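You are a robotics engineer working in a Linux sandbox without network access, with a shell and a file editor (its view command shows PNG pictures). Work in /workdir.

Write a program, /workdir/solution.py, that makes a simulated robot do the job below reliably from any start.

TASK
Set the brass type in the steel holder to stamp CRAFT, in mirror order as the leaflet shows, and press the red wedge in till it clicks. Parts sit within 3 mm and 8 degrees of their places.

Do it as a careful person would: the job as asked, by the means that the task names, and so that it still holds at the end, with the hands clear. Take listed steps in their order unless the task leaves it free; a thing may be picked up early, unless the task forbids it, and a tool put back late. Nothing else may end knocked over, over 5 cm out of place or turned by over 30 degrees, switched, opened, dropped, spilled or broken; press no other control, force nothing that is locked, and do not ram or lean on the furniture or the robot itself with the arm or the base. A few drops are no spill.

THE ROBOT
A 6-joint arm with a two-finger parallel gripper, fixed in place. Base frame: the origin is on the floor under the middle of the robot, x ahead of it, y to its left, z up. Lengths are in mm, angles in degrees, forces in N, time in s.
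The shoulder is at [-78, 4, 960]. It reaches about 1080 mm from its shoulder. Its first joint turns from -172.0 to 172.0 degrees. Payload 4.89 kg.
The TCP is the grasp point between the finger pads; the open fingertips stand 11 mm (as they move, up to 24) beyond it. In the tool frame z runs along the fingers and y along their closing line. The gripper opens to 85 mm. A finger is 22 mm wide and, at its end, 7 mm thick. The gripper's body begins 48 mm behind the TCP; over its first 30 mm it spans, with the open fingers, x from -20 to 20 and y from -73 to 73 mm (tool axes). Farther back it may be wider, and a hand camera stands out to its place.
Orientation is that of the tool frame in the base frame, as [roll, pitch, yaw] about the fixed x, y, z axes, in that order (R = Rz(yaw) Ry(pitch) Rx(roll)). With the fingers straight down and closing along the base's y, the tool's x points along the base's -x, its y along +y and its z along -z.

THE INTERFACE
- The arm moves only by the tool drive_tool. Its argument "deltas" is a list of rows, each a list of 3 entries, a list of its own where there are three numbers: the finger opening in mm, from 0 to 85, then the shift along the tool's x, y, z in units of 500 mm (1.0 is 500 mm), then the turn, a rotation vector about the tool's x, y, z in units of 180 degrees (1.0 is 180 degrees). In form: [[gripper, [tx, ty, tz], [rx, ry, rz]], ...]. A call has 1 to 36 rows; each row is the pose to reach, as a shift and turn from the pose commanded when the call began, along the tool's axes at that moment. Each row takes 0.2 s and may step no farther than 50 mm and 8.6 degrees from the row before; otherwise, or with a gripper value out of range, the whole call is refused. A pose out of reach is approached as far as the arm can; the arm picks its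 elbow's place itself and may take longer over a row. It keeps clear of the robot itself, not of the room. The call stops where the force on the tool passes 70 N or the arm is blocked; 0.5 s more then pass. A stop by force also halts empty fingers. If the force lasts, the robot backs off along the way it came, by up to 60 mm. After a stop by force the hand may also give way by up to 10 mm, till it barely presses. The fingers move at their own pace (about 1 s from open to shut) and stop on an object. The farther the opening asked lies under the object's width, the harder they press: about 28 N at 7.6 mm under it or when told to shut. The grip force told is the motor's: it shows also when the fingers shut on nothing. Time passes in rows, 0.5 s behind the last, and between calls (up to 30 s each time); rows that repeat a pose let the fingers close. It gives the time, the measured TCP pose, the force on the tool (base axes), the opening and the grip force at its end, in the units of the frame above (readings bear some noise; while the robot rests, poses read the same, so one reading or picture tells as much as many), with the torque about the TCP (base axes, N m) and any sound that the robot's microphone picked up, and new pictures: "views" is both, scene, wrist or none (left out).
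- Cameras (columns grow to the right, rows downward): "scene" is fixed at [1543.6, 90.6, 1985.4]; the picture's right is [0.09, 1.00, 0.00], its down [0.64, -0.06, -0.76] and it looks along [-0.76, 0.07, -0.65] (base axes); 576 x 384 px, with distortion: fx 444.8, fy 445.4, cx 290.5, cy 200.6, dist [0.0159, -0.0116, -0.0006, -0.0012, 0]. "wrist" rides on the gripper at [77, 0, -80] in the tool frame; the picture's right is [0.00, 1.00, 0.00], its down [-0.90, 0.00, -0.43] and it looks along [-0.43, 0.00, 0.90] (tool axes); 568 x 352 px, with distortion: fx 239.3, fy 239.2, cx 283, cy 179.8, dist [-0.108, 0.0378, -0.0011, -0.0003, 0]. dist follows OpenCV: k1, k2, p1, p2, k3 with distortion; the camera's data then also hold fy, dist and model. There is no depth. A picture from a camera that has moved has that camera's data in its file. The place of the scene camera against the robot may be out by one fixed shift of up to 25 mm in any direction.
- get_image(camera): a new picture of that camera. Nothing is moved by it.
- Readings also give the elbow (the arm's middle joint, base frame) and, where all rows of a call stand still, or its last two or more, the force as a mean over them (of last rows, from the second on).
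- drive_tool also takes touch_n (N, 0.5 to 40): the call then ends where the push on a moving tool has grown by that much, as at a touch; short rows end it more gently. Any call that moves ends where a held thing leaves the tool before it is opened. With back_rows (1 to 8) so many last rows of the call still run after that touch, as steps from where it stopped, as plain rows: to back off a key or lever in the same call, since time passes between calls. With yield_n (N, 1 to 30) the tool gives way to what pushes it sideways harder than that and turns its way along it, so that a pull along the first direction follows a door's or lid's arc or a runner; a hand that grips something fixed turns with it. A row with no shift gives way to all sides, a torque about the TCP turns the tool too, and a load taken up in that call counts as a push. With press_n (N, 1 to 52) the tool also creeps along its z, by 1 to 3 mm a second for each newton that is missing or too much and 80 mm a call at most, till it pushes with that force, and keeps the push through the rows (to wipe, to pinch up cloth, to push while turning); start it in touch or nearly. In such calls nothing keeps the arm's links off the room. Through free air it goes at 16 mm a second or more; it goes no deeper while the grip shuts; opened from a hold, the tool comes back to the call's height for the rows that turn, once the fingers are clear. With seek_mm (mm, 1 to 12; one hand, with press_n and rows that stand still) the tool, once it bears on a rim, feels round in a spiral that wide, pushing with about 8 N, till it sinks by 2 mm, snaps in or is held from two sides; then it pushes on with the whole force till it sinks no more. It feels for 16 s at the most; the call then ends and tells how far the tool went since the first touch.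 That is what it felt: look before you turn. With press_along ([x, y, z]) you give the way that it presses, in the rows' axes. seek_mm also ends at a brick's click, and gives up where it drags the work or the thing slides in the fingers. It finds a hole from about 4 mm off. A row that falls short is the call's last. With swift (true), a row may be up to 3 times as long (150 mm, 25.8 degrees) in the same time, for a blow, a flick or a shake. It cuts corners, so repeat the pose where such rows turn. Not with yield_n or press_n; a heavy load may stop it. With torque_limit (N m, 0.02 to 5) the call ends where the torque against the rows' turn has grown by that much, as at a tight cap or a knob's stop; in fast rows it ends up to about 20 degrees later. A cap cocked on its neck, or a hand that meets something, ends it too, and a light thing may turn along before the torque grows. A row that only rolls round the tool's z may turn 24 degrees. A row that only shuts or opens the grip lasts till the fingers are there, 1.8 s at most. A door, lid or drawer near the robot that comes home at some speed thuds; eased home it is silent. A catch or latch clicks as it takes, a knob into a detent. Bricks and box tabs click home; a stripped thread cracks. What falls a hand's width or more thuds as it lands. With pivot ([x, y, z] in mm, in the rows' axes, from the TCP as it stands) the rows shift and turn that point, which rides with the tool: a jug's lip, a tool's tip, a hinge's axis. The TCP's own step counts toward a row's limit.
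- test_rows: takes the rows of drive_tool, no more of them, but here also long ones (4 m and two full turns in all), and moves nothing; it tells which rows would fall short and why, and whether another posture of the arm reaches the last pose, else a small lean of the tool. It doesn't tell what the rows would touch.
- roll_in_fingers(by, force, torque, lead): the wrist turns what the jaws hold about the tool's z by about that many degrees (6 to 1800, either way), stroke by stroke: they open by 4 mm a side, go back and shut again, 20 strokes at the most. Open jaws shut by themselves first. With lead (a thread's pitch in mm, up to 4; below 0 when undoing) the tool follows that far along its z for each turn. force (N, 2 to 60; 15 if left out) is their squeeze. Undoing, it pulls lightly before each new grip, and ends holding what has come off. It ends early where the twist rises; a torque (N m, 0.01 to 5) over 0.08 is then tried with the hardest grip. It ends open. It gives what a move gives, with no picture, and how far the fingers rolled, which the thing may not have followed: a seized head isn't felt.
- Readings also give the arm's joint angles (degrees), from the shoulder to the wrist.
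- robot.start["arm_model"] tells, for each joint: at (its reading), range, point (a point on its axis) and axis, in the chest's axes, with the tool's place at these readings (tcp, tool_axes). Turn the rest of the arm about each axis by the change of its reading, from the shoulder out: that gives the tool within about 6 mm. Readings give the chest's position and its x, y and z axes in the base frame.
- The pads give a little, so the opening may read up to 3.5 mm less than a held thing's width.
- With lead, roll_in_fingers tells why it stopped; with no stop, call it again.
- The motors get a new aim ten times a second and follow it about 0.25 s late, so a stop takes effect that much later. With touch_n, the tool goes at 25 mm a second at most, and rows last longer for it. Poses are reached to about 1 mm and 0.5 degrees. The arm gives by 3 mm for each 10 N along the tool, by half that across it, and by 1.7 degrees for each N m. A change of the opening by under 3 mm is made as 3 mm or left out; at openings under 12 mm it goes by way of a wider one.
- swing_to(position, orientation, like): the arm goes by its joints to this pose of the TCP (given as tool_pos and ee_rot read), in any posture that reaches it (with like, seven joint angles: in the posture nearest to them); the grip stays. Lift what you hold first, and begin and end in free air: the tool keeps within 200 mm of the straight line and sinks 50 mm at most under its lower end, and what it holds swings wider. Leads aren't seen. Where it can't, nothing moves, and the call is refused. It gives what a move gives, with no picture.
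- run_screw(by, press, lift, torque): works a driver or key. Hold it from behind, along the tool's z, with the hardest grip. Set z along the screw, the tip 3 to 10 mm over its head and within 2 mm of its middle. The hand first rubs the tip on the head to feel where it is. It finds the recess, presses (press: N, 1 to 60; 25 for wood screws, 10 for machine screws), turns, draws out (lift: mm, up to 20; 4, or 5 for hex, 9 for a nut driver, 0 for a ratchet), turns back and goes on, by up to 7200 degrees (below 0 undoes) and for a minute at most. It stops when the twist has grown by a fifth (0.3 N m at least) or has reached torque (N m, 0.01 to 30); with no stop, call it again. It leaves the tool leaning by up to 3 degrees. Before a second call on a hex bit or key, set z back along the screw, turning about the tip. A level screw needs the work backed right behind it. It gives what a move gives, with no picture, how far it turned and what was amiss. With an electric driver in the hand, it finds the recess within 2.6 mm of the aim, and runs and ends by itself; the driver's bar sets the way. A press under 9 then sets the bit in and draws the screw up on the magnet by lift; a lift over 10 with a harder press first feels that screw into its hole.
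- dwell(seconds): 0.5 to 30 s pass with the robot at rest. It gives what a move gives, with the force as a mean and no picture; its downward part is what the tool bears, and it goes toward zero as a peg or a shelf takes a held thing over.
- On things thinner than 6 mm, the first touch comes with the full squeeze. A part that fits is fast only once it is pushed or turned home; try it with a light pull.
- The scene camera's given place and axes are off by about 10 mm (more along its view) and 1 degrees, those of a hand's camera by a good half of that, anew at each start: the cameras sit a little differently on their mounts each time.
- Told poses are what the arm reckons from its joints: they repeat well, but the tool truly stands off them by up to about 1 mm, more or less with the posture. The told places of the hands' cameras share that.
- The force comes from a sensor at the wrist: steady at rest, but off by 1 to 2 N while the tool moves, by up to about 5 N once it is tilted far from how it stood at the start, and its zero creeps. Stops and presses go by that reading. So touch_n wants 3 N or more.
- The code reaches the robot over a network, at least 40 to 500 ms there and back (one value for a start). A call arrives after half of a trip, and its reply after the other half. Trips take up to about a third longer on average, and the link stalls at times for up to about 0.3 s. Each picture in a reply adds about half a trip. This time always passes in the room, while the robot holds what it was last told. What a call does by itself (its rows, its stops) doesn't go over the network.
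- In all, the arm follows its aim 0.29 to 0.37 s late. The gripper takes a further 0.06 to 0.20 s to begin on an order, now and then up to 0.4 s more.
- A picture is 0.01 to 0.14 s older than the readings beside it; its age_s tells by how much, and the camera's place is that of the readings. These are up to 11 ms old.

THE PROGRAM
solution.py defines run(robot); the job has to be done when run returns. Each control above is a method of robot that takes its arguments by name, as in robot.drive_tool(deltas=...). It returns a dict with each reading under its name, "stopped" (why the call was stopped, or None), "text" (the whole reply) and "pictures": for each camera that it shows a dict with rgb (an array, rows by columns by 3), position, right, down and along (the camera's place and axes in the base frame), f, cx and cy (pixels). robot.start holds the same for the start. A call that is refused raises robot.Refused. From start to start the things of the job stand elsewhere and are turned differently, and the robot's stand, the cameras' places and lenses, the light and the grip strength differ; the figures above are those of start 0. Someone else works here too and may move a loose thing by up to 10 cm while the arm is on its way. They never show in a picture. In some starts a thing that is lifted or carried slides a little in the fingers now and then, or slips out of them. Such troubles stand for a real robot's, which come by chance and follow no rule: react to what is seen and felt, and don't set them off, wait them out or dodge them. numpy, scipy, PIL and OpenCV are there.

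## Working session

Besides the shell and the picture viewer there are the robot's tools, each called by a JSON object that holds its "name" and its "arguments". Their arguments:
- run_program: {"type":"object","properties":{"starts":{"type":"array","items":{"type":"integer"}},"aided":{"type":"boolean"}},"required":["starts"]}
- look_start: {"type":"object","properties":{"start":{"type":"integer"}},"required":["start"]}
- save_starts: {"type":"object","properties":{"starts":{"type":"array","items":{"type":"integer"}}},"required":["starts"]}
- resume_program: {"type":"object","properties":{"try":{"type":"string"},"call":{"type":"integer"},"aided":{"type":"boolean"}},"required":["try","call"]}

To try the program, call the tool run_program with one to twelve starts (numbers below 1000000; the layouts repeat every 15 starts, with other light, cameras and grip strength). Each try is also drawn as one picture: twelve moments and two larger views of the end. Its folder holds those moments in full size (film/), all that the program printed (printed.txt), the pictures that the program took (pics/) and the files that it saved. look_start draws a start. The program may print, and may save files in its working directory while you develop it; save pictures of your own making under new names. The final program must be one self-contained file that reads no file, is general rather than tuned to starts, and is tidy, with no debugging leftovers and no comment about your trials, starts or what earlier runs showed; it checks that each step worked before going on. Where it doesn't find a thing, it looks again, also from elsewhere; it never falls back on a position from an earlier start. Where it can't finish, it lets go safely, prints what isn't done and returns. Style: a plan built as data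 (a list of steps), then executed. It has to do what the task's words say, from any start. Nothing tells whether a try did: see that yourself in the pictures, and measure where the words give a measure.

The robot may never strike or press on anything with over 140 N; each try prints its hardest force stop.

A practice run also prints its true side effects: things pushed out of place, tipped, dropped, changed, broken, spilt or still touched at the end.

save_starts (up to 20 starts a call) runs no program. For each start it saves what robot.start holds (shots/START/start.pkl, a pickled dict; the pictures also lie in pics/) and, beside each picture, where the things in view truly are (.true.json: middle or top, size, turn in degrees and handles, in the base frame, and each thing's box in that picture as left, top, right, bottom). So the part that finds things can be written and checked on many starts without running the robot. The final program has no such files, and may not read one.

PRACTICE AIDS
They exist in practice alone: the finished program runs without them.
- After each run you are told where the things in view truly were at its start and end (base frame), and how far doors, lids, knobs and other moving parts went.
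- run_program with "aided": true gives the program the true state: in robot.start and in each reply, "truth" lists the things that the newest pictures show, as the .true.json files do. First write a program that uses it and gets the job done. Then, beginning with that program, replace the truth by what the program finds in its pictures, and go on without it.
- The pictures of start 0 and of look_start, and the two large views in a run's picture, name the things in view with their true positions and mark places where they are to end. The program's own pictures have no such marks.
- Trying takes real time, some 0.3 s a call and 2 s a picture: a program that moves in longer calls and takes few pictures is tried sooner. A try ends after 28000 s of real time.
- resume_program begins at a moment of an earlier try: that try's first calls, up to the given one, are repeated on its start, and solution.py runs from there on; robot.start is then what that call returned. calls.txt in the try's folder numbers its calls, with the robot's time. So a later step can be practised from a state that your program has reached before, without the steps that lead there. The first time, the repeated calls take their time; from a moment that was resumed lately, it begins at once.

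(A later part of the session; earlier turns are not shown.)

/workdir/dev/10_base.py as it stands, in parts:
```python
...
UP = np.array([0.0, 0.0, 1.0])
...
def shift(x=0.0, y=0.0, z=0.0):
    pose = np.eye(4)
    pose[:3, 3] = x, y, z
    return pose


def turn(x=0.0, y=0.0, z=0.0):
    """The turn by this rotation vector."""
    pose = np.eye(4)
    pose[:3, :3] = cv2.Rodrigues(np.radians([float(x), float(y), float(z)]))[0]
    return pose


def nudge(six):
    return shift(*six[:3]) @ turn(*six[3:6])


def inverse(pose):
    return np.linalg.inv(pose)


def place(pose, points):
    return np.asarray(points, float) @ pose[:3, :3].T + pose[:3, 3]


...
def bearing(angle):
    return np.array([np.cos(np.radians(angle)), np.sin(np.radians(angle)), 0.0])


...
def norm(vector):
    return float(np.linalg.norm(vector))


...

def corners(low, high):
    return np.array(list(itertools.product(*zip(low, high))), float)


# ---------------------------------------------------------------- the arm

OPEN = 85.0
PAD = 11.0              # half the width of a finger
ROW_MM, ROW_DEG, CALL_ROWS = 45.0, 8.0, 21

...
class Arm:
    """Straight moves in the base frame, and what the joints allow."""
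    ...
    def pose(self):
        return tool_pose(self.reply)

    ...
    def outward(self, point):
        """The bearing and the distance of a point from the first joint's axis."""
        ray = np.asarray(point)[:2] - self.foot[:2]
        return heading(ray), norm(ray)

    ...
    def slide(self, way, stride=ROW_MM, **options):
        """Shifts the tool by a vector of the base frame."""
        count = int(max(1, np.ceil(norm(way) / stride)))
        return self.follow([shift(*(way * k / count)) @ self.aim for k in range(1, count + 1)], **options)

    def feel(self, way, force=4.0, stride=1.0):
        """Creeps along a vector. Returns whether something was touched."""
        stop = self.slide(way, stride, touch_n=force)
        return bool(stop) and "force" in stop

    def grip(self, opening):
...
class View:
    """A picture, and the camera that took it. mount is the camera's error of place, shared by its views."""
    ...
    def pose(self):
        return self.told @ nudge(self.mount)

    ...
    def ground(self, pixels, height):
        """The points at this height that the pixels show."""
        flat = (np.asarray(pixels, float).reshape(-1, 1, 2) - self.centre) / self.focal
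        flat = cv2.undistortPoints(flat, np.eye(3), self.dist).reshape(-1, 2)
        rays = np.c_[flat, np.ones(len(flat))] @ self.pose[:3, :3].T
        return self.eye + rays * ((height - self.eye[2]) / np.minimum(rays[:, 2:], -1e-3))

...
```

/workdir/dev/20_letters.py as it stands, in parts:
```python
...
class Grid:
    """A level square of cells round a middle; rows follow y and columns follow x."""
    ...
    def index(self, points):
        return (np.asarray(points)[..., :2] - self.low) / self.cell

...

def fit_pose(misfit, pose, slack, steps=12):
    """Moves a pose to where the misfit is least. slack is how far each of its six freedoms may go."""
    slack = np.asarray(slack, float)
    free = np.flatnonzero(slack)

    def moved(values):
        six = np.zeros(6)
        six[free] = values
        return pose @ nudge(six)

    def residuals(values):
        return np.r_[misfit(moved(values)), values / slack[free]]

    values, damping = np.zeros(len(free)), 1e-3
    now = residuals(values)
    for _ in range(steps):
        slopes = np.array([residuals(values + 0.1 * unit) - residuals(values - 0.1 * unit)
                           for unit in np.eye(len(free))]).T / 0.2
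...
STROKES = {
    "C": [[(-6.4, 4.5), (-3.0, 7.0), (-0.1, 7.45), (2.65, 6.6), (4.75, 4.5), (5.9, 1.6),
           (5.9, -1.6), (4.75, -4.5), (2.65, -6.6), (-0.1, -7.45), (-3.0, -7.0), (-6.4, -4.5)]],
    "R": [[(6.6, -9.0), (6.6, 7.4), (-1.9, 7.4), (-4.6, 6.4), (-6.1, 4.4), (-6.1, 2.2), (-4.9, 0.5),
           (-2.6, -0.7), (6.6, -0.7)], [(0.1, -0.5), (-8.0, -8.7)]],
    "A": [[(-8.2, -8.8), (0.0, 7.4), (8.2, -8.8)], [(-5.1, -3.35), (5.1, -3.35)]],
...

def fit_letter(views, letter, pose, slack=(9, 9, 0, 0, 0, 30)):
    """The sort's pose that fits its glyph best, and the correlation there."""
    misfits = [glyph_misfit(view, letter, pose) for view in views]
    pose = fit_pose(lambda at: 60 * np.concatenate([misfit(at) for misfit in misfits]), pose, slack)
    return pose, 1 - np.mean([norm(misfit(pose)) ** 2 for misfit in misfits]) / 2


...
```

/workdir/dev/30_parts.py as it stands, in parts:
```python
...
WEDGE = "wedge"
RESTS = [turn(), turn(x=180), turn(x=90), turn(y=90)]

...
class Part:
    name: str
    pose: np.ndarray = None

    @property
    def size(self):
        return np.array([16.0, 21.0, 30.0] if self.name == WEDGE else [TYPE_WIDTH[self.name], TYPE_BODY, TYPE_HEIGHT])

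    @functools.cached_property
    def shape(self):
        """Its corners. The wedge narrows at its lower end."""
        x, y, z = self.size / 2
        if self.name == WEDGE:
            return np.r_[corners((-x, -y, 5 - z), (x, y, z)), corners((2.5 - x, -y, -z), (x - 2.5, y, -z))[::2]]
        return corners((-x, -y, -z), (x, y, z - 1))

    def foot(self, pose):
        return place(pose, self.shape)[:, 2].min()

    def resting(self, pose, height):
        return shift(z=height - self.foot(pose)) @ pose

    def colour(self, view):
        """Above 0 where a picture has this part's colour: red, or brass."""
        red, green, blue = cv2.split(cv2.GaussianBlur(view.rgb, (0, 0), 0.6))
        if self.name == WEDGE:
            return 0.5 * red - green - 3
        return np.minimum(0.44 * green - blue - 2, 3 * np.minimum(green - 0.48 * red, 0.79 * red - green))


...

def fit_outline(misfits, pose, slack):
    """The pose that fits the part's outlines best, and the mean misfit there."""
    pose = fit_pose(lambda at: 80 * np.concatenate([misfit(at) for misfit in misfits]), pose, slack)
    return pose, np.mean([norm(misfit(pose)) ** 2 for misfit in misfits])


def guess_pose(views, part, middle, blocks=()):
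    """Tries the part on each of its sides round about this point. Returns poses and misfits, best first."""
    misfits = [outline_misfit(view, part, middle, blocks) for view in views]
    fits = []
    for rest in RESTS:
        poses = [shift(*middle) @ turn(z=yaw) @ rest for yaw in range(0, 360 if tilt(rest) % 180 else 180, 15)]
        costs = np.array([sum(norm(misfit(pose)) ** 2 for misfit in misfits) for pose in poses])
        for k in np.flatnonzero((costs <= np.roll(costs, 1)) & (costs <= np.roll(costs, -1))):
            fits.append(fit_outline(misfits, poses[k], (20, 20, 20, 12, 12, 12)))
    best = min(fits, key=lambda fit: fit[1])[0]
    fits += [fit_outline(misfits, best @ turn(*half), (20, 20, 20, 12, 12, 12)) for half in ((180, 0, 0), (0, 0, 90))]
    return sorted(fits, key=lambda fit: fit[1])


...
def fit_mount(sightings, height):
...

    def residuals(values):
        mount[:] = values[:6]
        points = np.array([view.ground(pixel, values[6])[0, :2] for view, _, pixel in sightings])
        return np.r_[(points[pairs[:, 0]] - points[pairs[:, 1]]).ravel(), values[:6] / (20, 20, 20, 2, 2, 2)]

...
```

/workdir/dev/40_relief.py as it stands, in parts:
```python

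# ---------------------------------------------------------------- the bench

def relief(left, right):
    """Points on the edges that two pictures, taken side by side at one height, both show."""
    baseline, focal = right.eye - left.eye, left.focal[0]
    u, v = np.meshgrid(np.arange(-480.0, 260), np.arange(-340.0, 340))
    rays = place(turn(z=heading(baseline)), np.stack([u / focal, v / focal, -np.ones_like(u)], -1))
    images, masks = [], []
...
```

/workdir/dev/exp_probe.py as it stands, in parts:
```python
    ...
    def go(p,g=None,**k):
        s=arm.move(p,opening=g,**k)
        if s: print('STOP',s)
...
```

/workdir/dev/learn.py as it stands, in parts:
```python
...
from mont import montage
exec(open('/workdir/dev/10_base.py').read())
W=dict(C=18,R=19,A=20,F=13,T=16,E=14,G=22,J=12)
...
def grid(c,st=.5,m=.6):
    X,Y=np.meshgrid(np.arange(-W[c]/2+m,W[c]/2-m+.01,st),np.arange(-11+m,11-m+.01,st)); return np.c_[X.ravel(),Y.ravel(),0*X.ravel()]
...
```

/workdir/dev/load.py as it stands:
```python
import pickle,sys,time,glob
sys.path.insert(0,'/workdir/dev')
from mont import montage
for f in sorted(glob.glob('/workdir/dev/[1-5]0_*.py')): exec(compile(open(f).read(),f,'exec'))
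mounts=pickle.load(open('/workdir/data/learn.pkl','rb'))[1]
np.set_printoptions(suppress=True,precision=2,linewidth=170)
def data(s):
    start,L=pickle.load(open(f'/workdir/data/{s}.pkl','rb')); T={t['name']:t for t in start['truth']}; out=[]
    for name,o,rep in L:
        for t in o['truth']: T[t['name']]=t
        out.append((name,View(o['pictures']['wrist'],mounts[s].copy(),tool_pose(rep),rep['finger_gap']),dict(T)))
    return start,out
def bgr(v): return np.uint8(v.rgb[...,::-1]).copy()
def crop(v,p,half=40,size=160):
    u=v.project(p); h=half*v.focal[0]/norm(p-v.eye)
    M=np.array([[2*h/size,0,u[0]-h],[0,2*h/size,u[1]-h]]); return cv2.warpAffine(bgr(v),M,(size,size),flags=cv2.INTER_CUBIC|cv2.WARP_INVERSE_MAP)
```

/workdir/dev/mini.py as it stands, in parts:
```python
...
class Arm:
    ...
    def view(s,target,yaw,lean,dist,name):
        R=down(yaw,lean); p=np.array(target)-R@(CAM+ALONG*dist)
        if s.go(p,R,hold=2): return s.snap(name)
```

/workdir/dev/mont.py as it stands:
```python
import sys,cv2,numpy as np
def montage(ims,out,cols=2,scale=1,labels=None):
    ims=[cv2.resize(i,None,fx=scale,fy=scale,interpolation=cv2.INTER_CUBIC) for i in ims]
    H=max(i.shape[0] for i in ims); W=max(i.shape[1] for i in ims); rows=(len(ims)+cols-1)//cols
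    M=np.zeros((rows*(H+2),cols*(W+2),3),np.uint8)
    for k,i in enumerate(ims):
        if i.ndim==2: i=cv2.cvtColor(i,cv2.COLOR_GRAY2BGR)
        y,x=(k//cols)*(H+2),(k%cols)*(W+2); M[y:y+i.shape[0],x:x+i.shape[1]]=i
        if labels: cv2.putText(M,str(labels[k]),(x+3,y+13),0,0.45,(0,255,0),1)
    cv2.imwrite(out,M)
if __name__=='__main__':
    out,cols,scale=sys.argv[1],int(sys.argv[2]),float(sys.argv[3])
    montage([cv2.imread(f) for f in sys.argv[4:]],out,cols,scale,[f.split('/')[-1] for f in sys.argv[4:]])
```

```bash
cd /workdir && python - <<'E'
s=open('dev/30_parts.py').read()
i=s.index('    def residuals(values):\n        mount[:]')
s=s[:i]+'''    def gaps(values):
        mount[:] = values[:6]
        points = np.array([view.ground(pixel, values[6])[0, :2] for view, _, pixel in sightings])
        return points[pairs[:, 0]] - points[pairs[:, 1]]

    values = np.r_[mount, height]
    for scale in (15, 8, 4, 2, 1):
        weights = 1 / (1 + (gaps(values) ** 2).sum(1, keepdims=True) / scale ** 2)
        values = least_squares(lambda v: np.r_[(weights * gaps(v)).ravel(), v[:6] / (10, 10, 10, 1, 1, 1)], values).x
    return values[6], np.percentile(np.linalg.norm(gaps(values), axis=1), 40)
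'''
open('dev/30_parts.py','w').write(s)
E
python dev/t_parts.py
```

```text
0 20 z 763.6 763.6 res 0.16 0.16 [ 3.93  7.19  5.93 -0.19  0.31 -0.4 ] d [-0.28  0.8   0.24  0.22 -0.28  0.28] holder spread [0.41 0.41] mean [0.53 0.89] 2s
    wedge 3 [ 1.9  1.2 -1.1] 0.7 [ 1.7  0.1 -0.5] [(-1, 89, 1.0, 0.009), (178, 93, 1.0, 0.017), (178, 93, 1.0, 0.017), (0, 90, 0.3, 0.024)] 0.6s
1 12 z 763.3 763.2 res 0.27 0.19 [ 3.27 -3.61 -3.95  0.33  0.34 -0.28] d [ 0.6   0.65  0.43  0.17 -0.2   0.16] holder spread [0.27 0.43] mean [0.35 0.07] 1s
    wedge 3 [-0.8  1.4 -0.7] 0.6 [-0.4  0.5 -0.2] [(0, 89, 1.0, 0.011), (179, 91, 1.0, 0.018), (179, 91, 1.0, 0.018), (-1, 87, 0.3, 0.032)] 0.6s
2 7 z 762.9 762.6 res 0.23 0.15 [-1.6   2.35 -4.17 -0.3  -0.08  0.14] d [ 0.36  0.33  0.35  0.09 -0.1   0.08] holder spread [0.44 0.19] mean [-1.03  0.2 ] 1s
    wedge 3 [1.4 0.2 0.7] 0.3 [ 0.9 -0.1 -0.2] [(0, 90, 1.0, 0.018), (179, 90, 1.0, 0.029), (179, 90, 1.0, 0.029), (-178, 86, 0.3, 0.042)] 0.4s
3 15 z 763.4 763.3 res 0.20 0.16 [-1.14  2.04 -1.46  0.09 -0.   -0.24] d [-0.26  0.56  0.46  0.08  0.2  -0.09] holder spread [0.32 0.21] mean [ 0.46 -0.05] 1s
    wedge 3 [-1.3  0.6 -0.6] 1.2 [-0.3  0.5 -0.5] [(-1, 92, 1.0, 0.019), (-180, 88, 1.0, 0.031), (-180, 88, 1.0, 0.031), (-3, 95, 0.3, 0.041)] 0.7s
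4 10 z 763.3 763.3 res 0.17 0.17 [ 1.35 -0.9   1.82 -0.69 -0.28  0.12] d [ 0.9   0.05 -0.52  0.05 -0.22  0.18] holder spread [0.47 0.08] mean [0.33 0.84] 1s
    wedge 3 [-0.9  0.7  0.7] 0.3 [-0.5 -0.1 -0.1] [(0, 90, 1.0, 0.013), (-179, 91, 1.0, 0.02), (-179, 91, 1.0, 0.02), (1, 88, 0.3, 0.033)] 0.6s
5 15 z 763.5 763.5 res 0.21 0.22 [-0.81 -3.93  6.47 -0.26  0.37 -0.02] d [-0.25  0.42  0.73  0.14  0.03  0.12] holder spread [0.48 0.41] mean [-0.58  0.36] 1s
    wedge 3 [ 1.8  0.6 -1. ] 0.5 [ 0.6 -0.1 -0.2] [(0, 90, 1.0, 0.01), (-179, 90, 1.0, 0.021), (-179, 90, 1.0, 0.021), (-1, 91, 0.3, 0.029)] 0.6s
6 21 z 763.7 763.7 res 0.19 0.18 [-4.98 -1.38  4.58 -0.38  0.14  0.24] d [-0.07 -0.   -0.58 -0.03 -0.03  0.28] holder spread [0.33 0.19] mean [0.48 0.03] 2s
    wedge 3 [ 0.1  1.4 -0.3] 1.2 [-0.1  0.3  0. ] [(1, 93, 1.0, 0.079), (-180, 85, 1.0, 0.084), (-180, 85, 1.0, 0.084), (-178, 83, 0.4, 0.102)] 0.7s
7 17 z 762.6 762.7 res 0.12 0.09 [ 1.26 -5.42 -1.1   0.28  0.38  0.25] d [ 1.44  0.16  0.11  0.09 -0.61  0.39] holder spread [0.54 0.57] mean [-0.85  0.11] 1s
    wedge 3 [0.  0.1 2.4] 0.7 [-0.4 -0.4  0.9] [(-1, 89, 1.0, 0.07), (178, 93, 1.0, 0.076), (178, 93, 1.0, 0.076), (-1, 91, 0.4, 0.096)] 0.6s
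8 13 z 763.5 763.5 res 0.13 0.11 [2.56 3.96 6.38 0.02 0.08 0.34] d [-0.96 -0.57 -0.96 -0.13  0.28 -0.1 ] holder spread [1.34 0.16] mean [ 0.01 -0.63] 1s
    wedge 3 [-0.3  1.1 -0.6] 0.5 [-1.3  0.1  0.3] [(0, 90, 1.0, 0.007), (-179, 90, 1.0, 0.018), (-179, 90, 1.0, 0.018), (-1, 92, 0.3, 0.031)] 0.6s
9 8 z 763.3 763.4 res 0.23 0.21 [-1.66  4.85 -3.7  -0.56 -0.17  0.03] d [-0.69  0.43  0.79  0.23  0.28 -0.06] holder spread [0.45 0.51] mean [ 0.06 -0.01] 1s
    wedge 3 [-0.3  0.7  1. ] 0.5 [-0.7  0.2 -0.1] [(0, 90, 1.0, 0.016), (180, 90, 1.0, 0.025), (180, 90, 1.0, 0.025), (1, 92, 0.3, 0.038)] 0.6s
10 9 z 763.2 763.1 res 0.24 0.23 [-0.59  0.16 -9.82  0.13  0.08 -0.11] d [ 1.05  0.4   0.35  0.08 -0.33  0.26] holder spread [0.36 0.24] mean [ 0.1  -0.11] 1s
    wedge 3 [-1.4  1.2 -1. ] 0.8 [-0.3  0.6 -0.4] [(-1, 91, 1.0, 0.015), (-180, 89, 1.0, 0.025), (-180, 89, 1.0, 0.025), (-2, 93, 0.3, 0.036)] 0.6s
11 16 z 762.5 762.4 res 0.14 0.11 [-4.23  0.27 14.44  0.05  0.21  0.25] d [-1.98 -1.58  0.72 -0.36  0.25  0.56] holder spread [0.72 0.62] mean [ 1.36 -0.08] 2s
    wedge 3 [ 0.2  0.2 -1.9] 0.9 [ 0.9 -0.5 -1.3] [(-1, 90, 1.0, 0.005), (178, 92, 1.0, 0.016), (178, 91, 1.0, 0.016), (-1, 88, 0.3, 0.036)] 0.6s
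12 7 z 763.5 763.4 res 0.17 0.22 [ 4.    8.02 -6.23 -0.45  0.06  0.06] d [ 0.75 -1.13  0.06 -0.25 -0.29  0.16] holder spread [0.44 0.34] mean [-0.42  0.64] 1s
    wedge 3 [-0.2  0.  -0.2] 1.0 [-1.2 -0.2 -0.2] [(-1, 90, 1.0, 0.018), (178, 92, 1.0, 0.029), (178, 92, 1.0, 0.029), (-4, 85, 0.3, 0.049)] 0.7s
13 12 z 762.9 762.9 res 0.13 0.13 [ 4.9   1.18  6.68 -0.32  0.06  0.13] d [-0.04 -0.78  0.24 -0.1   0.07 -0.18] holder spread [0.12 0.4 ] mean [-0.41  0.37] 1s
    wedge 3 [ 0.3  0.6 -1. ] 0.5 [ 0.3 -0.1 -0.8] [(0, 90, 1.0, 0.01), (178, 92, 1.0, 0.018), (178, 92, 1.0, 0.018), (0, 91, 0.3, 0.025)] 0.5s
14 21 z 762.8 762.6 res 0.18 0.20 [ 2.13  2.92  9.74 -0.44 -0.14  0.45] d [ 0.86 -0.47 -0.25 -0.    0.03 -0.09] holder spread [0.26 0.29] mean [ 0.2  -1.71] 2s
    wedge 3 [-1.5  1.1 -1.2] 0.8 [-1.2  0.  -1.1] [(0, 89, 1.0, 0.007), (-179, 91, 1.0, 0.015), (-179, 91, 1.0, 0.015), (0, 89, 0.3, 0.023)] 0.6s
```

```bash
cd /workdir && python - <<'E'
s=open('dev/20_letters.py').read()
s=s.replace('''def fit_pose(misfit, pose, slack, steps=12):
    """Moves a pose to where the misfit is least. slack is how far each of its six freedoms may go."""
    slack = np.asarray(slack, float)
    free = np.flatnonzero(slack)

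    def moved(values):
        six = np.zeros(6)
        six[free] = values
        return pose @ nudge(six)
''','''def fit_pose(misfit, pose, slack, yaw=0.0, steps=12):
    """Moves a pose to where the misfit is least. slack is how far it may shift and turn, in level axes at yaw."""
    slack = np.asarray(slack, float)
    free = np.flatnonzero(slack)
    axes = shift(*pose[:3, 3]) @ turn(z=yaw)
    local = inverse(axes) @ pose

    def moved(values):
        six = np.zeros(6)
        six[free] = values
        return axes @ nudge(six) @ local
''')
s=s.replace('''def fit_letter(views, letter, pose, slack=(9, 9, 0, 0, 0, 30)):''','''def fit_letter(views, letter, pose, slack=LEVEL, yaw=0.0):''').replace("for misfit in misfits]), pose, slack)","for misfit in misfits]), pose, slack, yaw)")
s=s.replace("def fit_pose(","LEVEL, FREE = (9, 9, 0, 0, 0, 30), (20, 20, 20, 12, 12, 12)\n\n\ndef fit_pose(")
open('dev/20_letters.py','w').write(s)
s=open('dev/30_parts.py').read()
s=s.replace("(20, 20, 20, 12, 12, 12)","FREE").replace("def fit_outline(misfits, pose, slack):","def fit_outline(misfits, pose, slack, yaw=0.0):").replace("for misfit in misfits]), pose, slack)","for misfit in misfits]), pose, slack, yaw)")
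s=s.replace("    pose: np.ndarray = None\n","    pose: np.ndarray = None\n    sure: bool = False\n")
s=s.replace("RESTS = [turn(), turn(x=180), turn(x=90), turn(y=90)]","RESTS = [turn(), turn(x=180), turn(x=90), turn(y=90), turn(x=-90), turn(y=-90)]").replace("for rest in RESTS:","for rest in RESTS[:4]:")
open('dev/30_parts.py','w').write(s)
s=open('dev/10_base.py').read()
s=s.replace('''    def feel(self, way, force=4.0, stride=1.0):
        """Creeps along a vector. Returns whether something was touched."""
        stop = self.slide(way, stride, touch_n=force)
        return bool(stop) and "force" in stop
''','''    def feel(self, way, force=4.0, stride=1.5):
        """Creeps along a vector. Returns whether something stopped the tool twice at the same place."""
        goal, touched = self.aim[:3, 3] + way, None
        for _ in range(5):
            stop = self.slide(goal - self.aim[:3, 3], stride, touch_n=force)
            if not stop or "force" not in stop:
                return False
            if touched is not None and abs((self.pose[:3, 3] - touched) @ way) < 0.4 * norm(way):
                break
            touched, stride = self.pose[:3, 3], min(stride, 1.0)
        return True
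''')
s=s.replace('''def corners(low, high):
    return np.array(list(itertools.product(*zip(low, high))), float)
''','''def corners(low, high):
    return np.array(list(itertools.product(*zip(low, high))), float)


def lattice(block, counts):
    """Points spread evenly between the eight corners of a block."""
    shares = [np.linspace((1, 0), (0, 1), count) for count in counts]
    return np.einsum("ia,jb,kc,abcx->ijkx", *shares, block.reshape(2, 2, 2, 3)).reshape(-1, 3)
''')
open('dev/10_base.py','w').write(s)
E
cat >> dev/40_relief.py <<'E'


def likely_areas(view, arm):
    """Where the scene camera sees clusters of brass and red specks on a plain top within reach, best first."""
    ground = cv2.medianBlur(np.uint8(view.rgb), 15).astype(np.float32)
    shade = (view.rgb + 5) / (ground + 5)
    plain = cv2.blur(np.float32(np.abs(shade - 1).max(-1) < 0.15), (21, 21)) > 0.62
    speck = (shade[..., 2] < 0.55) & (shade[..., 0] > 1.45 * shade[..., 2]) & plain & (ground[..., 1] > 70)
    _, _, stats, pixels = cv2.connectedComponentsWithStats(np.uint8(speck))
    small = (stats[:, cv2.CC_STAT_AREA] >= 5) & (stats[:, 2:4].max(1) < 16)
    points = view.ground(np.r_[pixels[small], [view.centre]], USUAL_HEIGHT)[:-1]
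    points, areas = [point for point in points if 400 < arm.outward(point)[1] < 1080], []
    while points:
        cluster = max(([p for p in points if norm(p - point) < 280] for point in points), key=len)
        if len(cluster) > 1:
            areas.append((np.min(cluster, 0) + np.max(cluster, 0)) / 2)
        points = [p for p in points if norm(p - np.mean(cluster, 0)) > 330]
    return areas


class Bench:
    """What stands on the bench: the holder and the loose parts as blocks, all else as a relief."""

    def __init__(self, middle, height, points, foot):
        self.middle, self.height, self.foot = middle, height, foot
        self.grid = Grid(middle, 600, 2.0)
        self.parts = {name: Part(name) for name in [*STROKES, WEDGE]}
        self.holder = None
        self.firm = []
        self.points = points[(points[:, 2] > height - 20) & (points[:, 2] < height + 320)]
        self.chart()

    def chart(self):
        """Works out how far each cell is from what rises above each level. Tall things may rise on, out of sight."""
        points = self.points - self.height * UP
        tall = points[points[:, 2] > 70][::5]
        away = (tall - self.foot) * [1, 1, 0]
        rising = away / np.linalg.norm(away, axis=1, keepdims=True) + 1.6 * UP
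        points = np.concatenate([points] + [tall + step * rising for step in range(10, 200, 5)])
        column, row = np.round(self.grid.index(points)).T
        cells = (self.grid.count,) * 2, [(-0.5, self.grid.count - 0.5)] * 2
        total, count = (np.histogram2d(row, column, *cells, weights=w)[0] for w in (points[:, 2], None))
        tops = np.where(count > 1, total / np.maximum(count, 1), 0)
        aside = [cv2.distanceTransform(np.uint8(tops <= level), cv2.DIST_L2, 5) for level in LEVELS[:-1]]
        self.aside = np.minimum(np.stack(aside, -1), 100) * self.grid.cell

    def adopt(self, pose, size):
        """Takes a newly found block out of the relief, and notes that there is bench under it."""
        self.points = self.points[block_distance(pose, size, self.points) > 8]
        self.firm.append(pose[:2, 3])

    def blocks(self, without=None):
        parts = [part for part in self.parts.values() if part.pose is not None and part is not without]
        holder = [] if self.holder is None else [(self.holder @ shift(z=-HOLDER[2] / 2), HOLDER)]
        return [(part.pose, part.size) for part in parts] + holder

    def screens(self, without=None):
        """The corners of the loose parts, a little enlarged, to blank them in a picture."""
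        return [place(part.pose, corners(-part.size / 2 - 1.5, part.size / 2 + 1.5))
                for part in self.parts.values() if part.pose is not None and part is not without]

    def lateral(self, points):
        column, row = np.clip(np.round(self.grid.index(points)), 0, self.grid.count - 1).astype(int).T
        return self.aside[row, column]

    def is_print(self, point):
        """Whether what seems to lie at this point is a picture on something tall, such as the leaflet."""
        return self.lateral(point)[np.searchsorted(LEVELS, 45)] < 12

    def room(self, points, without=None):
        """How far each point is from the nearest thing on the bench."""
        lateral = self.lateral(points)
        above = np.maximum(points[:, 2:] - self.height - LEVELS[1:], 0)
        room = np.sqrt(((lateral + np.minimum(lateral, 2)) ** 2 + above ** 2).min(1))
        return np.min([room] + [block_distance(*block, points) for block in self.blocks(without)], 0)

    def spots(self, part):
        """Clear places between the things, where there is sure to be bench."""
        hull = cv2.convexHull(np.float32(self.firm))
        points = Grid(self.middle, 450, 15.0).points(self.height + 5).reshape(-1, 3)
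        points = points[[cv2.pointPolygonTest(hull, point[:2].tolist(), True) > 8 for point in points]]
        cost = (-np.minimum(self.room(points, part), 70) + 0.08 * np.linalg.norm(points - part.pose[:3, 3], axis=1)
                + 0.1 * np.abs(np.linalg.norm((points - self.foot)[:, :2], axis=1) - 730))
        chosen = []
        for point in points[np.argsort(cost)]:
            if len(chosen) < 8 and self.room(point[None], part)[0] > 26 and all(norm(point - c) > 40 for c in chosen):
                chosen.append(point)
        return chosen


def block_distance(pose, size, points):
    return np.linalg.norm(np.maximum(np.abs((points - pose[:3, 3]) @ pose[:3, :3]) - size / 2, 0), axis=1)
E
python - <<'E'
s=open('/workdir/dev/40_relief.py').read()
s=s.replace('''- the bench

def relief''','''- the bench

USUAL_HEIGHT = 750.0    # only to aim the first pictures; the bench's own height is measured
LEVELS = np.array([7, 10, 13, 16, 20, 25, 30, 36, 45, 55, 70, 90, 120, 160, 210, 270, 400])


def relief''')
open('/workdir/dev/40_relief.py','w').write(s)
E
cat > /tmp/t.py <<'E'
exec(open('/workdir/dev/load.py').read())
class R: pass
for s in range(15):
    start,L=pickle.load(open(f'/workdir/data/{s}.pkl','rb')); r=R(); r.start=start; arm=Arm(r)
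    T={t['name']:t for t in start['truth']}
    for n,o,_ in L[:6]:
        for t in o['truth']: T[t['name']]=t
    A=likely_areas(View(start['pictures']['scene']),arm); az=arm.outward(A[0])[0]
    tang=[(np.array(t['centre'])-arm.foot)@bearing(az+90) for n,t in T.items() if 'type' in n or 'wedge' in n]
    print(s,start['tool_pos'],[tuple(np.round(arm.outward(a)).tolist()) for a in A],round(min(tang)),round(max(tang)))
print(arm.foot,arm.hand,arm.link,arm.offset,arm.upper,arm.fore)
E
python /tmp/t.py
```

```text
0 [-59.2, 557.7, 1047.9] [(66.0, 809.0), (-75.0, 636.0)] -144 165
1 [286.5, 569.3, 986.0] [(80.0, 775.0), (-95.0, 659.0)] -186 122
2 [560.3, -25.7, 1077.0] [(-13.0, 807.0)] -187 128
3 [-50.9, 628.0, 1041.7] [(64.0, 753.0), (-75.0, 691.0)] -99 235
4 [231.1, 559.7, 1019.3] [(61.0, 840.0)] 29 291
5 [311.0, -461.0, 1025.4] [(-19.0, 781.0), (-173.0, 605.0)] -110 260
6 [25.5, 534.7, 1086.5] [(68.0, 774.0), (-31.0, 652.0), (-79.0, 615.0)] -186 252
7 [433.5, -163.2, 1064.7] [(-12.0, 795.0), (-178.0, 605.0)] -192 139
8 [539.5, 244.6, 1030.2] [(-17.0, 776.0), (177.0, 660.0)] -116 161
9 [556.7, 65.4, 1010.3] [(-23.0, 745.0)] -90 250
10 [276.5, 582.7, 1090.7] [(68.0, 805.0), (-76.0, 722.0)] -181 186
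11 [-162.8, 583.5, 995.4] [(69.0, 814.0), (-83.0, 638.0)] -120 176
12 [282.1, -456.7, 1008.3] [(-15.0, 823.0), (167.0, 632.0)] -186 97
13 [159.7, 531.5, 1056.2] [(73.0, 712.0), (-86.0, 696.0)] -166 183
14 [575.3, 235.2, 1091.6] [(75.0, 790.0), (-67.0, 653.0)] -108 148
[ 59.9   0.1 960.1] 242.09167750589984 100.01291327063898 134.0332595821923 424.949593628026 391.9218271899324
```

```bash
cd /workdir && ls -la . dev && cat dev/10_base.py
```

```text
.:
total 48
drwxr-xr-x  8 agent agent  4096 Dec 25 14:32 .
drwxr-xr-x 22 root  root   4096 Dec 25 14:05 ..
drwxr-xr-x  2 agent agent  4096 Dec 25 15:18 data
drwxr-xr-x  2 agent agent  4096 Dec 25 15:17 dev
drwxr-xr-x  2 agent agent  4096 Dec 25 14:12 pics
drwxr-xr-x 26 agent agent  4096 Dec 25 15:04 runs
drwxr-xr-x 17 agent agent  4096 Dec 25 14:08 shots
-rw-r--r--  1 agent agent 14821 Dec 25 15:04 solution.py
drwxr-xr-x  3 agent agent  4096 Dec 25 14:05 start0

dev:
total 136
drwxr-xr-x 2 agent agent  4096 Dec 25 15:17 .
drwxr-xr-x 8 agent agent  4096 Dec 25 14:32 ..
-rw-r--r-- 1 agent agent 12457 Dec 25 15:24 10_base.py
-rw-r--r-- 1 agent agent  9180 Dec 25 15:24 20_letters.py
-rw-r--r-- 1 agent agent  4866 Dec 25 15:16 30_holder.py
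-rw-r--r-- 1 agent agent  6133 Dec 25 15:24 30_parts.py
-rw-r--r-- 1 agent agent  7008 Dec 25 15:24 40_relief.py
-rw-r--r-- 1 agent agent  2354 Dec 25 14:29 collect.py
-rw-r--r-- 1 agent agent  4026 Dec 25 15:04 exp_probe.py
-rw-r--r-- 1 agent agent  3730 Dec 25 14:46 exp_wedge.py
-rw-r--r-- 1 agent agent  3839 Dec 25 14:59 exp_wedge2.py
-rw-r--r-- 1 agent agent  4407 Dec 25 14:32 learn.py
-rw-r--r-- 1 agent agent   912 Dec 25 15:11 load.py
-rw-r--r-- 1 agent agent   859 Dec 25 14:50 look_holder.py
-rw-r--r-- 1 agent agent  3210 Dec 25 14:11 mini.py
-rw-r--r-- 1 agent agent   784 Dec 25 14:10 mont.py
-rw-r--r-- 1 agent agent  2367 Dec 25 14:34 strokes.py
-rw-r--r-- 1 agent agent  1511 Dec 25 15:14 t_col.py
-rw-r--r-- 1 agent agent   603 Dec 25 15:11 t_fp.py
-rw-r--r-- 1 agent agent  1132 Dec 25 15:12 t_hand.py
-rw-r--r-- 1 agent agent   721 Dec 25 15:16 t_holder.py
-rw-r--r-- 1 agent agent  1342 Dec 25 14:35 t_let.py
-rw-r--r-- 1 agent agent  1599 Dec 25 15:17 t_parts.py
-rw-r--r-- 1 agent agent   943 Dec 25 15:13 t_relief.py
-rw-r--r-- 1 agent agent   993 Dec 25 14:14 v0.py
"""Set the type CRAFT in the steel holder, mirrored, and lock it with the red wedge.

Lengths are in mm, angles in degrees, forces in N. A pose is a 4 x 4 matrix in the base frame.
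"""
import functools
import itertools
from dataclasses import dataclass, field

import cv2
import numpy as np
from scipy import ndimage
from scipy.optimize import least_squares
from scipy.spatial.transform import Rotation

UP = np.array([0.0, 0.0, 1.0])


class Trouble(Exception):
    """A step did not work."""


# ---------------------------------------------------------------- poses

def shift(x=0.0, y=0.0, z=0.0):
    pose = np.eye(4)
    pose[:3, 3] = x, y, z
    return pose


def turn(x=0.0, y=0.0, z=0.0):
    """The turn by this rotation vector."""
    pose = np.eye(4)
    pose[:3, :3] = cv2.Rodrigues(np.radians([float(x), float(y), float(z)]))[0]
    return pose


def nudge(six):
    return shift(*six[:3]) @ turn(*six[3:6])


def inverse(pose):
    return np.linalg.inv(pose)


def place(pose, points):
    return np.asarray(points, float) @ pose[:3, :3].T + pose[:3, 3]


def rotvec(pose):
    return Rotation.from_matrix(pose[:3, :3]).as_rotvec(degrees=True)


def heading(vector):
    return np.degrees(np.arctan2(vector[1], vector[0]))


def bearing(angle):
    return np.array([np.cos(np.radians(angle)), np.sin(np.radians(angle)), 0.0])


def wrap(angle):
    return (angle + 180) % 360 - 180


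def norm(vector):
    return float(np.linalg.norm(vector))


def tilt(pose):
    """The angle between the pose's z and the vertical."""
    return np.degrees(np.arccos(np.clip(pose[2, 2], -1, 1)))


def hanging(yaw, lean=0.0):
    """Fingers down with the camera's side towards yaw; a lean above 0 raises the camera."""
    return turn(z=yaw) @ turn(x=180) @ turn(y=lean)


def yaw_and_swing(pose):
    """Splits a tool's orientation into a yaw and a swing about the tool's own x and y."""
    x, y, z, w = Rotation.from_matrix((pose @ turn(x=180))[:3, :3]).as_quat()
    yaw = np.degrees(2 * np.arctan2(z, w))
    return yaw, rotvec(inverse(hanging(yaw)) @ pose)


def corners(low, high):
    return np.array(list(itertools.product(*zip(low, high))), float)


def lattice(block, counts):
    """Points spread evenly between the eight corners of a block."""
    shares = [np.linspace((1, 0), (0, 1), count) for count in counts]
    return np.einsum("ia,jb,kc,abcx->ijkx", *shares, block.reshape(2, 2, 2, 3)).reshape(-1, 3)


# ---------------------------------------------------------------- the arm

OPEN = 85.0
PAD = 11.0              # half the width of a finger
ROW_MM, ROW_DEG, CALL_ROWS = 45.0, 8.0, 21


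def fingertip(gap):
    """How far the fingertips stand beyond the TCP."""
    return float(np.interp(gap, [0, 22, 40, 60, OPEN], [24, 23.6, 22.2, 18.5, 11]))


def finger_blocks(gap):
    """The fingers and their links as convex blocks in the tool frame."""
    tip, pad = fingertip(gap), gap / 2
    cuts = [(tip, PAD, pad, pad + 7), (tip - 9, PAD, pad, pad + 7.5), (tip - 22, PAD, pad, pad + 15),
            (tip - 40, 12, pad, pad + 19), (tip - 48, 16, 0.8 * pad, pad + 31), (-62, 19, 0.4 * pad, 53 + pad / 2)]
    rings = [corners((-x, inner, z), (x, outer, z))[::2] for z, x, inner, outer in cuts]
    return [np.r_[a, b] * [1, side, 1] for a, b in zip(rings, rings[1:]) for side in (1, -1)]


def tool_pose(reply):
    pose = shift(*reply["tool_pos"])
    pose[:3, :3] = Rotation.from_euler("xyz", reply["ee_rot"], degrees=True).as_matrix()
    return pose


class Arm:
    """Straight moves in the base frame, and what the joints allow."""

    def __init__(self, robot):
        self.robot = robot
        self.reply = robot.start
        self.aim = tool_pose(robot.start)
        self.opening = OPEN
        self.sounds = []
        model = robot.start["arm_model"]
        points = np.array(model["point"]) + robot.start["chest position"]
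        tcp = np.array(model["tcp"]) + robot.start["chest position"]
        side, fingers = np.array(model["axis"][1]), np.array(model["axis"][6])
        wrist = points[6] + fingers * ((points[5] - points[6]) @ fingers)
        self.foot = points[0]
        self.upper = norm(np.cross(points[3] - points[1], side))
        self.fore = norm(np.cross(points[4] - points[3], side))
        self.offset = (wrist - self.foot) @ side
        self.link = norm(wrist - points[5])
        self.hand = norm(tcp - wrist)

    @property
    def pose(self):
        return tool_pose(self.reply)

    @property
    def gap(self):
        return self.reply["finger_gap"]

    def outward(self, point):
        """The bearing and the distance of a point from the first joint's axis."""
        ray = np.asarray(point)[:2] - self.foot[:2]
        return heading(ray), norm(ray)

    def posture(self, pose):
        """Base, elbow, wrist and roll angles at a pose, and the middles of the wrist's housings."""
        fingers = pose[:3, 2]
        wrist = pose[:3, 3] - self.hand * fingers
        azimuth, radius = self.outward(wrist)
        base = azimuth - np.degrees(np.arcsin(min(1.0, self.offset / radius)))
        side = bearing(base + 90)
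        link = np.cross(fingers, side)
        link /= norm(link)
        knuckle = wrist - self.link * link
        span = norm(knuckle - self.offset * side - self.foot)
        bend = (span ** 2 - self.upper ** 2 - self.fore ** 2) / (2 * self.upper * self.fore)
        elbow = np.degrees(np.arccos(np.clip(bend, -1, 1)))
        roll = np.degrees(np.arctan2(link @ pose[:3, 1], -link @ pose[:3, 0]))
        swivel = np.degrees(np.arccos(np.clip(fingers @ side, -1, 1)))
        return base, elbow, swivel, roll, np.array([wrist, knuckle, knuckle - self.offset * side])

    def reaches(self, pose, least_bend=14.0):
        base, elbow, swivel, roll, _ = self.posture(pose)
        return abs(base) < 160 and least_bend <= elbow < 150 and 22 < swivel < 150 and abs(roll) < 170

    def within_reach(self, pose, least_bend):
        """The pose, drawn in towards the base as far as the elbow needs."""
        step = shift(*(-2 * bearing(self.outward(pose[:3, 3])[0])))
        for _ in range(200):
            if self.posture(pose)[1] >= least_bend:
                break
            pose = step @ pose
        return pose

    def line(self, start, goal, stride=ROW_MM):
        """Poses from start to goal, turning the way round that the last joint allows."""
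        (yaw0, swing0), (yaw1, swing1) = yaw_and_swing(start), yaw_and_swing(goal)
        (base0, bend0, _, roll0, _), (base1, bend1, _, roll1, _) = self.posture(start), self.posture(goal)
        expected = (base1 - base0) - (roll1 - roll0)
        spin = expected + wrap(yaw1 - yaw0 - expected)
        way = goal[:3, 3] - start[:3, 3]
        count = int(max(1, np.ceil(norm(way) / stride), np.ceil((abs(spin) + norm(swing1 - swing0)) / ROW_DEG)))
        poses = []
        for part in np.arange(1, count + 1) / count:
            pose = (shift(*(start[:3, 3] + part * way)) @ hanging(yaw0 + part * spin)
                    @ turn(*(swing0 + part * (swing1 - swing0))))
            poses.append(self.within_reach(pose, min(bend0, bend1, 25.0) - 3))
        return poses

    def follow(self, poses, opening=None, **options):
        """Drives through the poses. Returns why the arm stopped short, or None."""
        if opening is not None:
            self.opening = float(np.clip(opening, 0, OPEN))
        rows, last = [], self.aim
        for pose in poses:
            step = inverse(last) @ pose
            count = int(max(1, np.ceil(norm(step[:3, 3]) / (ROW_MM + 3))))
            rows += [last @ nudge(np.r_[step[:3, 3], rotvec(step)] * k / count) for k in range(1, count + 1)]
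            last = pose
        for first in range(0, len(rows), CALL_ROWS):
            stop = self._call(rows[first:first + CALL_ROWS], options)
            if stop:
                return stop
        return None

    def _call(self, rows, options):
        steps = [inverse(self.aim) @ row for row in rows]
        deltas = [[self.opening, (step[:3, 3] / 500).tolist(), (rotvec(step) / 180).tolist()] for step in steps]
        self.reply = self.robot.drive_tool(deltas=deltas, **options)
        if self.reply.get("heard"):
            self.sounds.append(str(self.reply["heard"]))
        stop = self.reply["stopped"] or ("out of reach" if "out of reach" in self.reply["text"] else None)
        if not stop:
            self.aim = rows[-1]
        elif "row's line" in stop and norm(rotvec(steps[-1])) < 0.01:
            way = rows[-1][:3, 3] - self.aim[:3, 3]
            got = (self.pose[:3, 3] - self.aim[:3, 3]) @ way / max(way @ way, 1e-9)
            self.aim = shift(*(way * got)) @ self.aim
        else:
            self.aim = self.pose
        return stop

    def move(self, goal, stride=ROW_MM, opening=None, **options):
        poses = self.line(self.aim, goal, stride)
        return self.follow(poses + poses[-1:], opening, **options)

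    def slide(self, way, stride=ROW_MM, **options):
        """Shifts the tool by a vector of the base frame."""
        count = int(max(1, np.ceil(norm(way) / stride)))
        return self.follow([shift(*(way * k / count)) @ self.aim for k in range(1, count + 1)], **options)

    def feel(self, way, force=4.0, stride=1.5):
        """Creeps along a vector. Returns whether something stopped the tool twice at the same place."""
        goal, touched = self.aim[:3, 3] + way, None
        for _ in range(5):
            stop = self.slide(goal - self.aim[:3, 3], stride, touch_n=force)
            if not stop or "force" not in stop:
                return False
            if touched is not None and abs((self.pose[:3, 3] - touched) @ way) < 0.4 * norm(way):
                break
            touched, stride = self.pose[:3, 3], min(stride, 1.0)
        return True

    def grip(self, opening):
        self.follow([self.aim] * 2, opening)
        return self.gap


# ---------------------------------------------------------------- pictures

class View:
    """A picture, and the camera that took it. mount is the camera's error of place, shared by its views."""

    def __init__(self, picture, mount=None, tool=None, gap=OPEN):
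        self.rgb = np.asarray(picture["rgb"])[..., :3].astype(np.float32)
        self.told = shift(*picture["position"])
        axes = np.array([picture["right"], picture["down"], picture["along"]]).T
        self.told[:3, :3] = Rotation.from_matrix(axes).as_matrix()
        self.focal = np.array([picture["f"], picture.get("fy", picture["f"])], float)
        self.centre = np.array([picture["cx"], picture["cy"]], float)
        self.dist = np.array(picture.get("dist", np.zeros(5)), float)
        self.mount = np.zeros(6) if mount is None else mount
        self.tool, self.gap = tool, gap

    @property
    def pose(self):
        return self.told @ nudge(self.mount)

    @property
    def eye(self):
        return self.pose[:3, 3]

    def project(self, points, pose=None):
        pose = self.pose if pose is None else pose
        local = (np.asarray(points, float) - pose[:3, 3]) @ pose[:3, :3]
        flat = local[..., :2] / np.maximum(local[..., 2:], 1e-3)
        x, y = np.clip(flat[..., 0], -9, 9), np.clip(flat[..., 1], -9, 9)
        k1, k2, p1, p2, k3 = self.dist
        r2 = np.minimum(x * x + y * y, 3.0)
        radial = 1 + r2 * (k1 + r2 * (k2 + r2 * k3))
        bent = np.stack([x * radial + 2 * p1 * x * y + p2 * (r2 + 2 * x * x),
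                         y * radial + 2 * p2 * x * y + p1 * (r2 + 2 * y * y)], -1)
        return bent * self.focal + self.centre

    def ground(self, pixels, height):
        """The points at this height that the pixels show."""
        flat = (np.asarray(pixels, float).reshape(-1, 1, 2) - self.centre) / self.focal
        flat = cv2.undistortPoints(flat, np.eye(3), self.dist).reshape(-1, 2)
        rays = np.c_[flat, np.ones(len(flat))] @ self.pose[:3, :3].T
        return self.eye + rays * ((height - self.eye[2]) / np.minimum(rays[:, 2:], -1e-3))

    def shown(self, blocks=()):
        """1 where the picture shows the room, 0 at its border, on the hand and on these convex blocks."""
        mask = np.zeros(self.rgb.shape[:2], np.uint8)
        mask[3:-3, 3:-3] = 1
        hand = [] if self.tool is None else [place(self.tool, block) for block in finger_blocks(self.gap)]
        for block in hand + list(blocks):
            cv2.fillConvexPoly(mask, cv2.convexHull(np.int32(self.project(block))), 0)
        return np.float32(mask)
```

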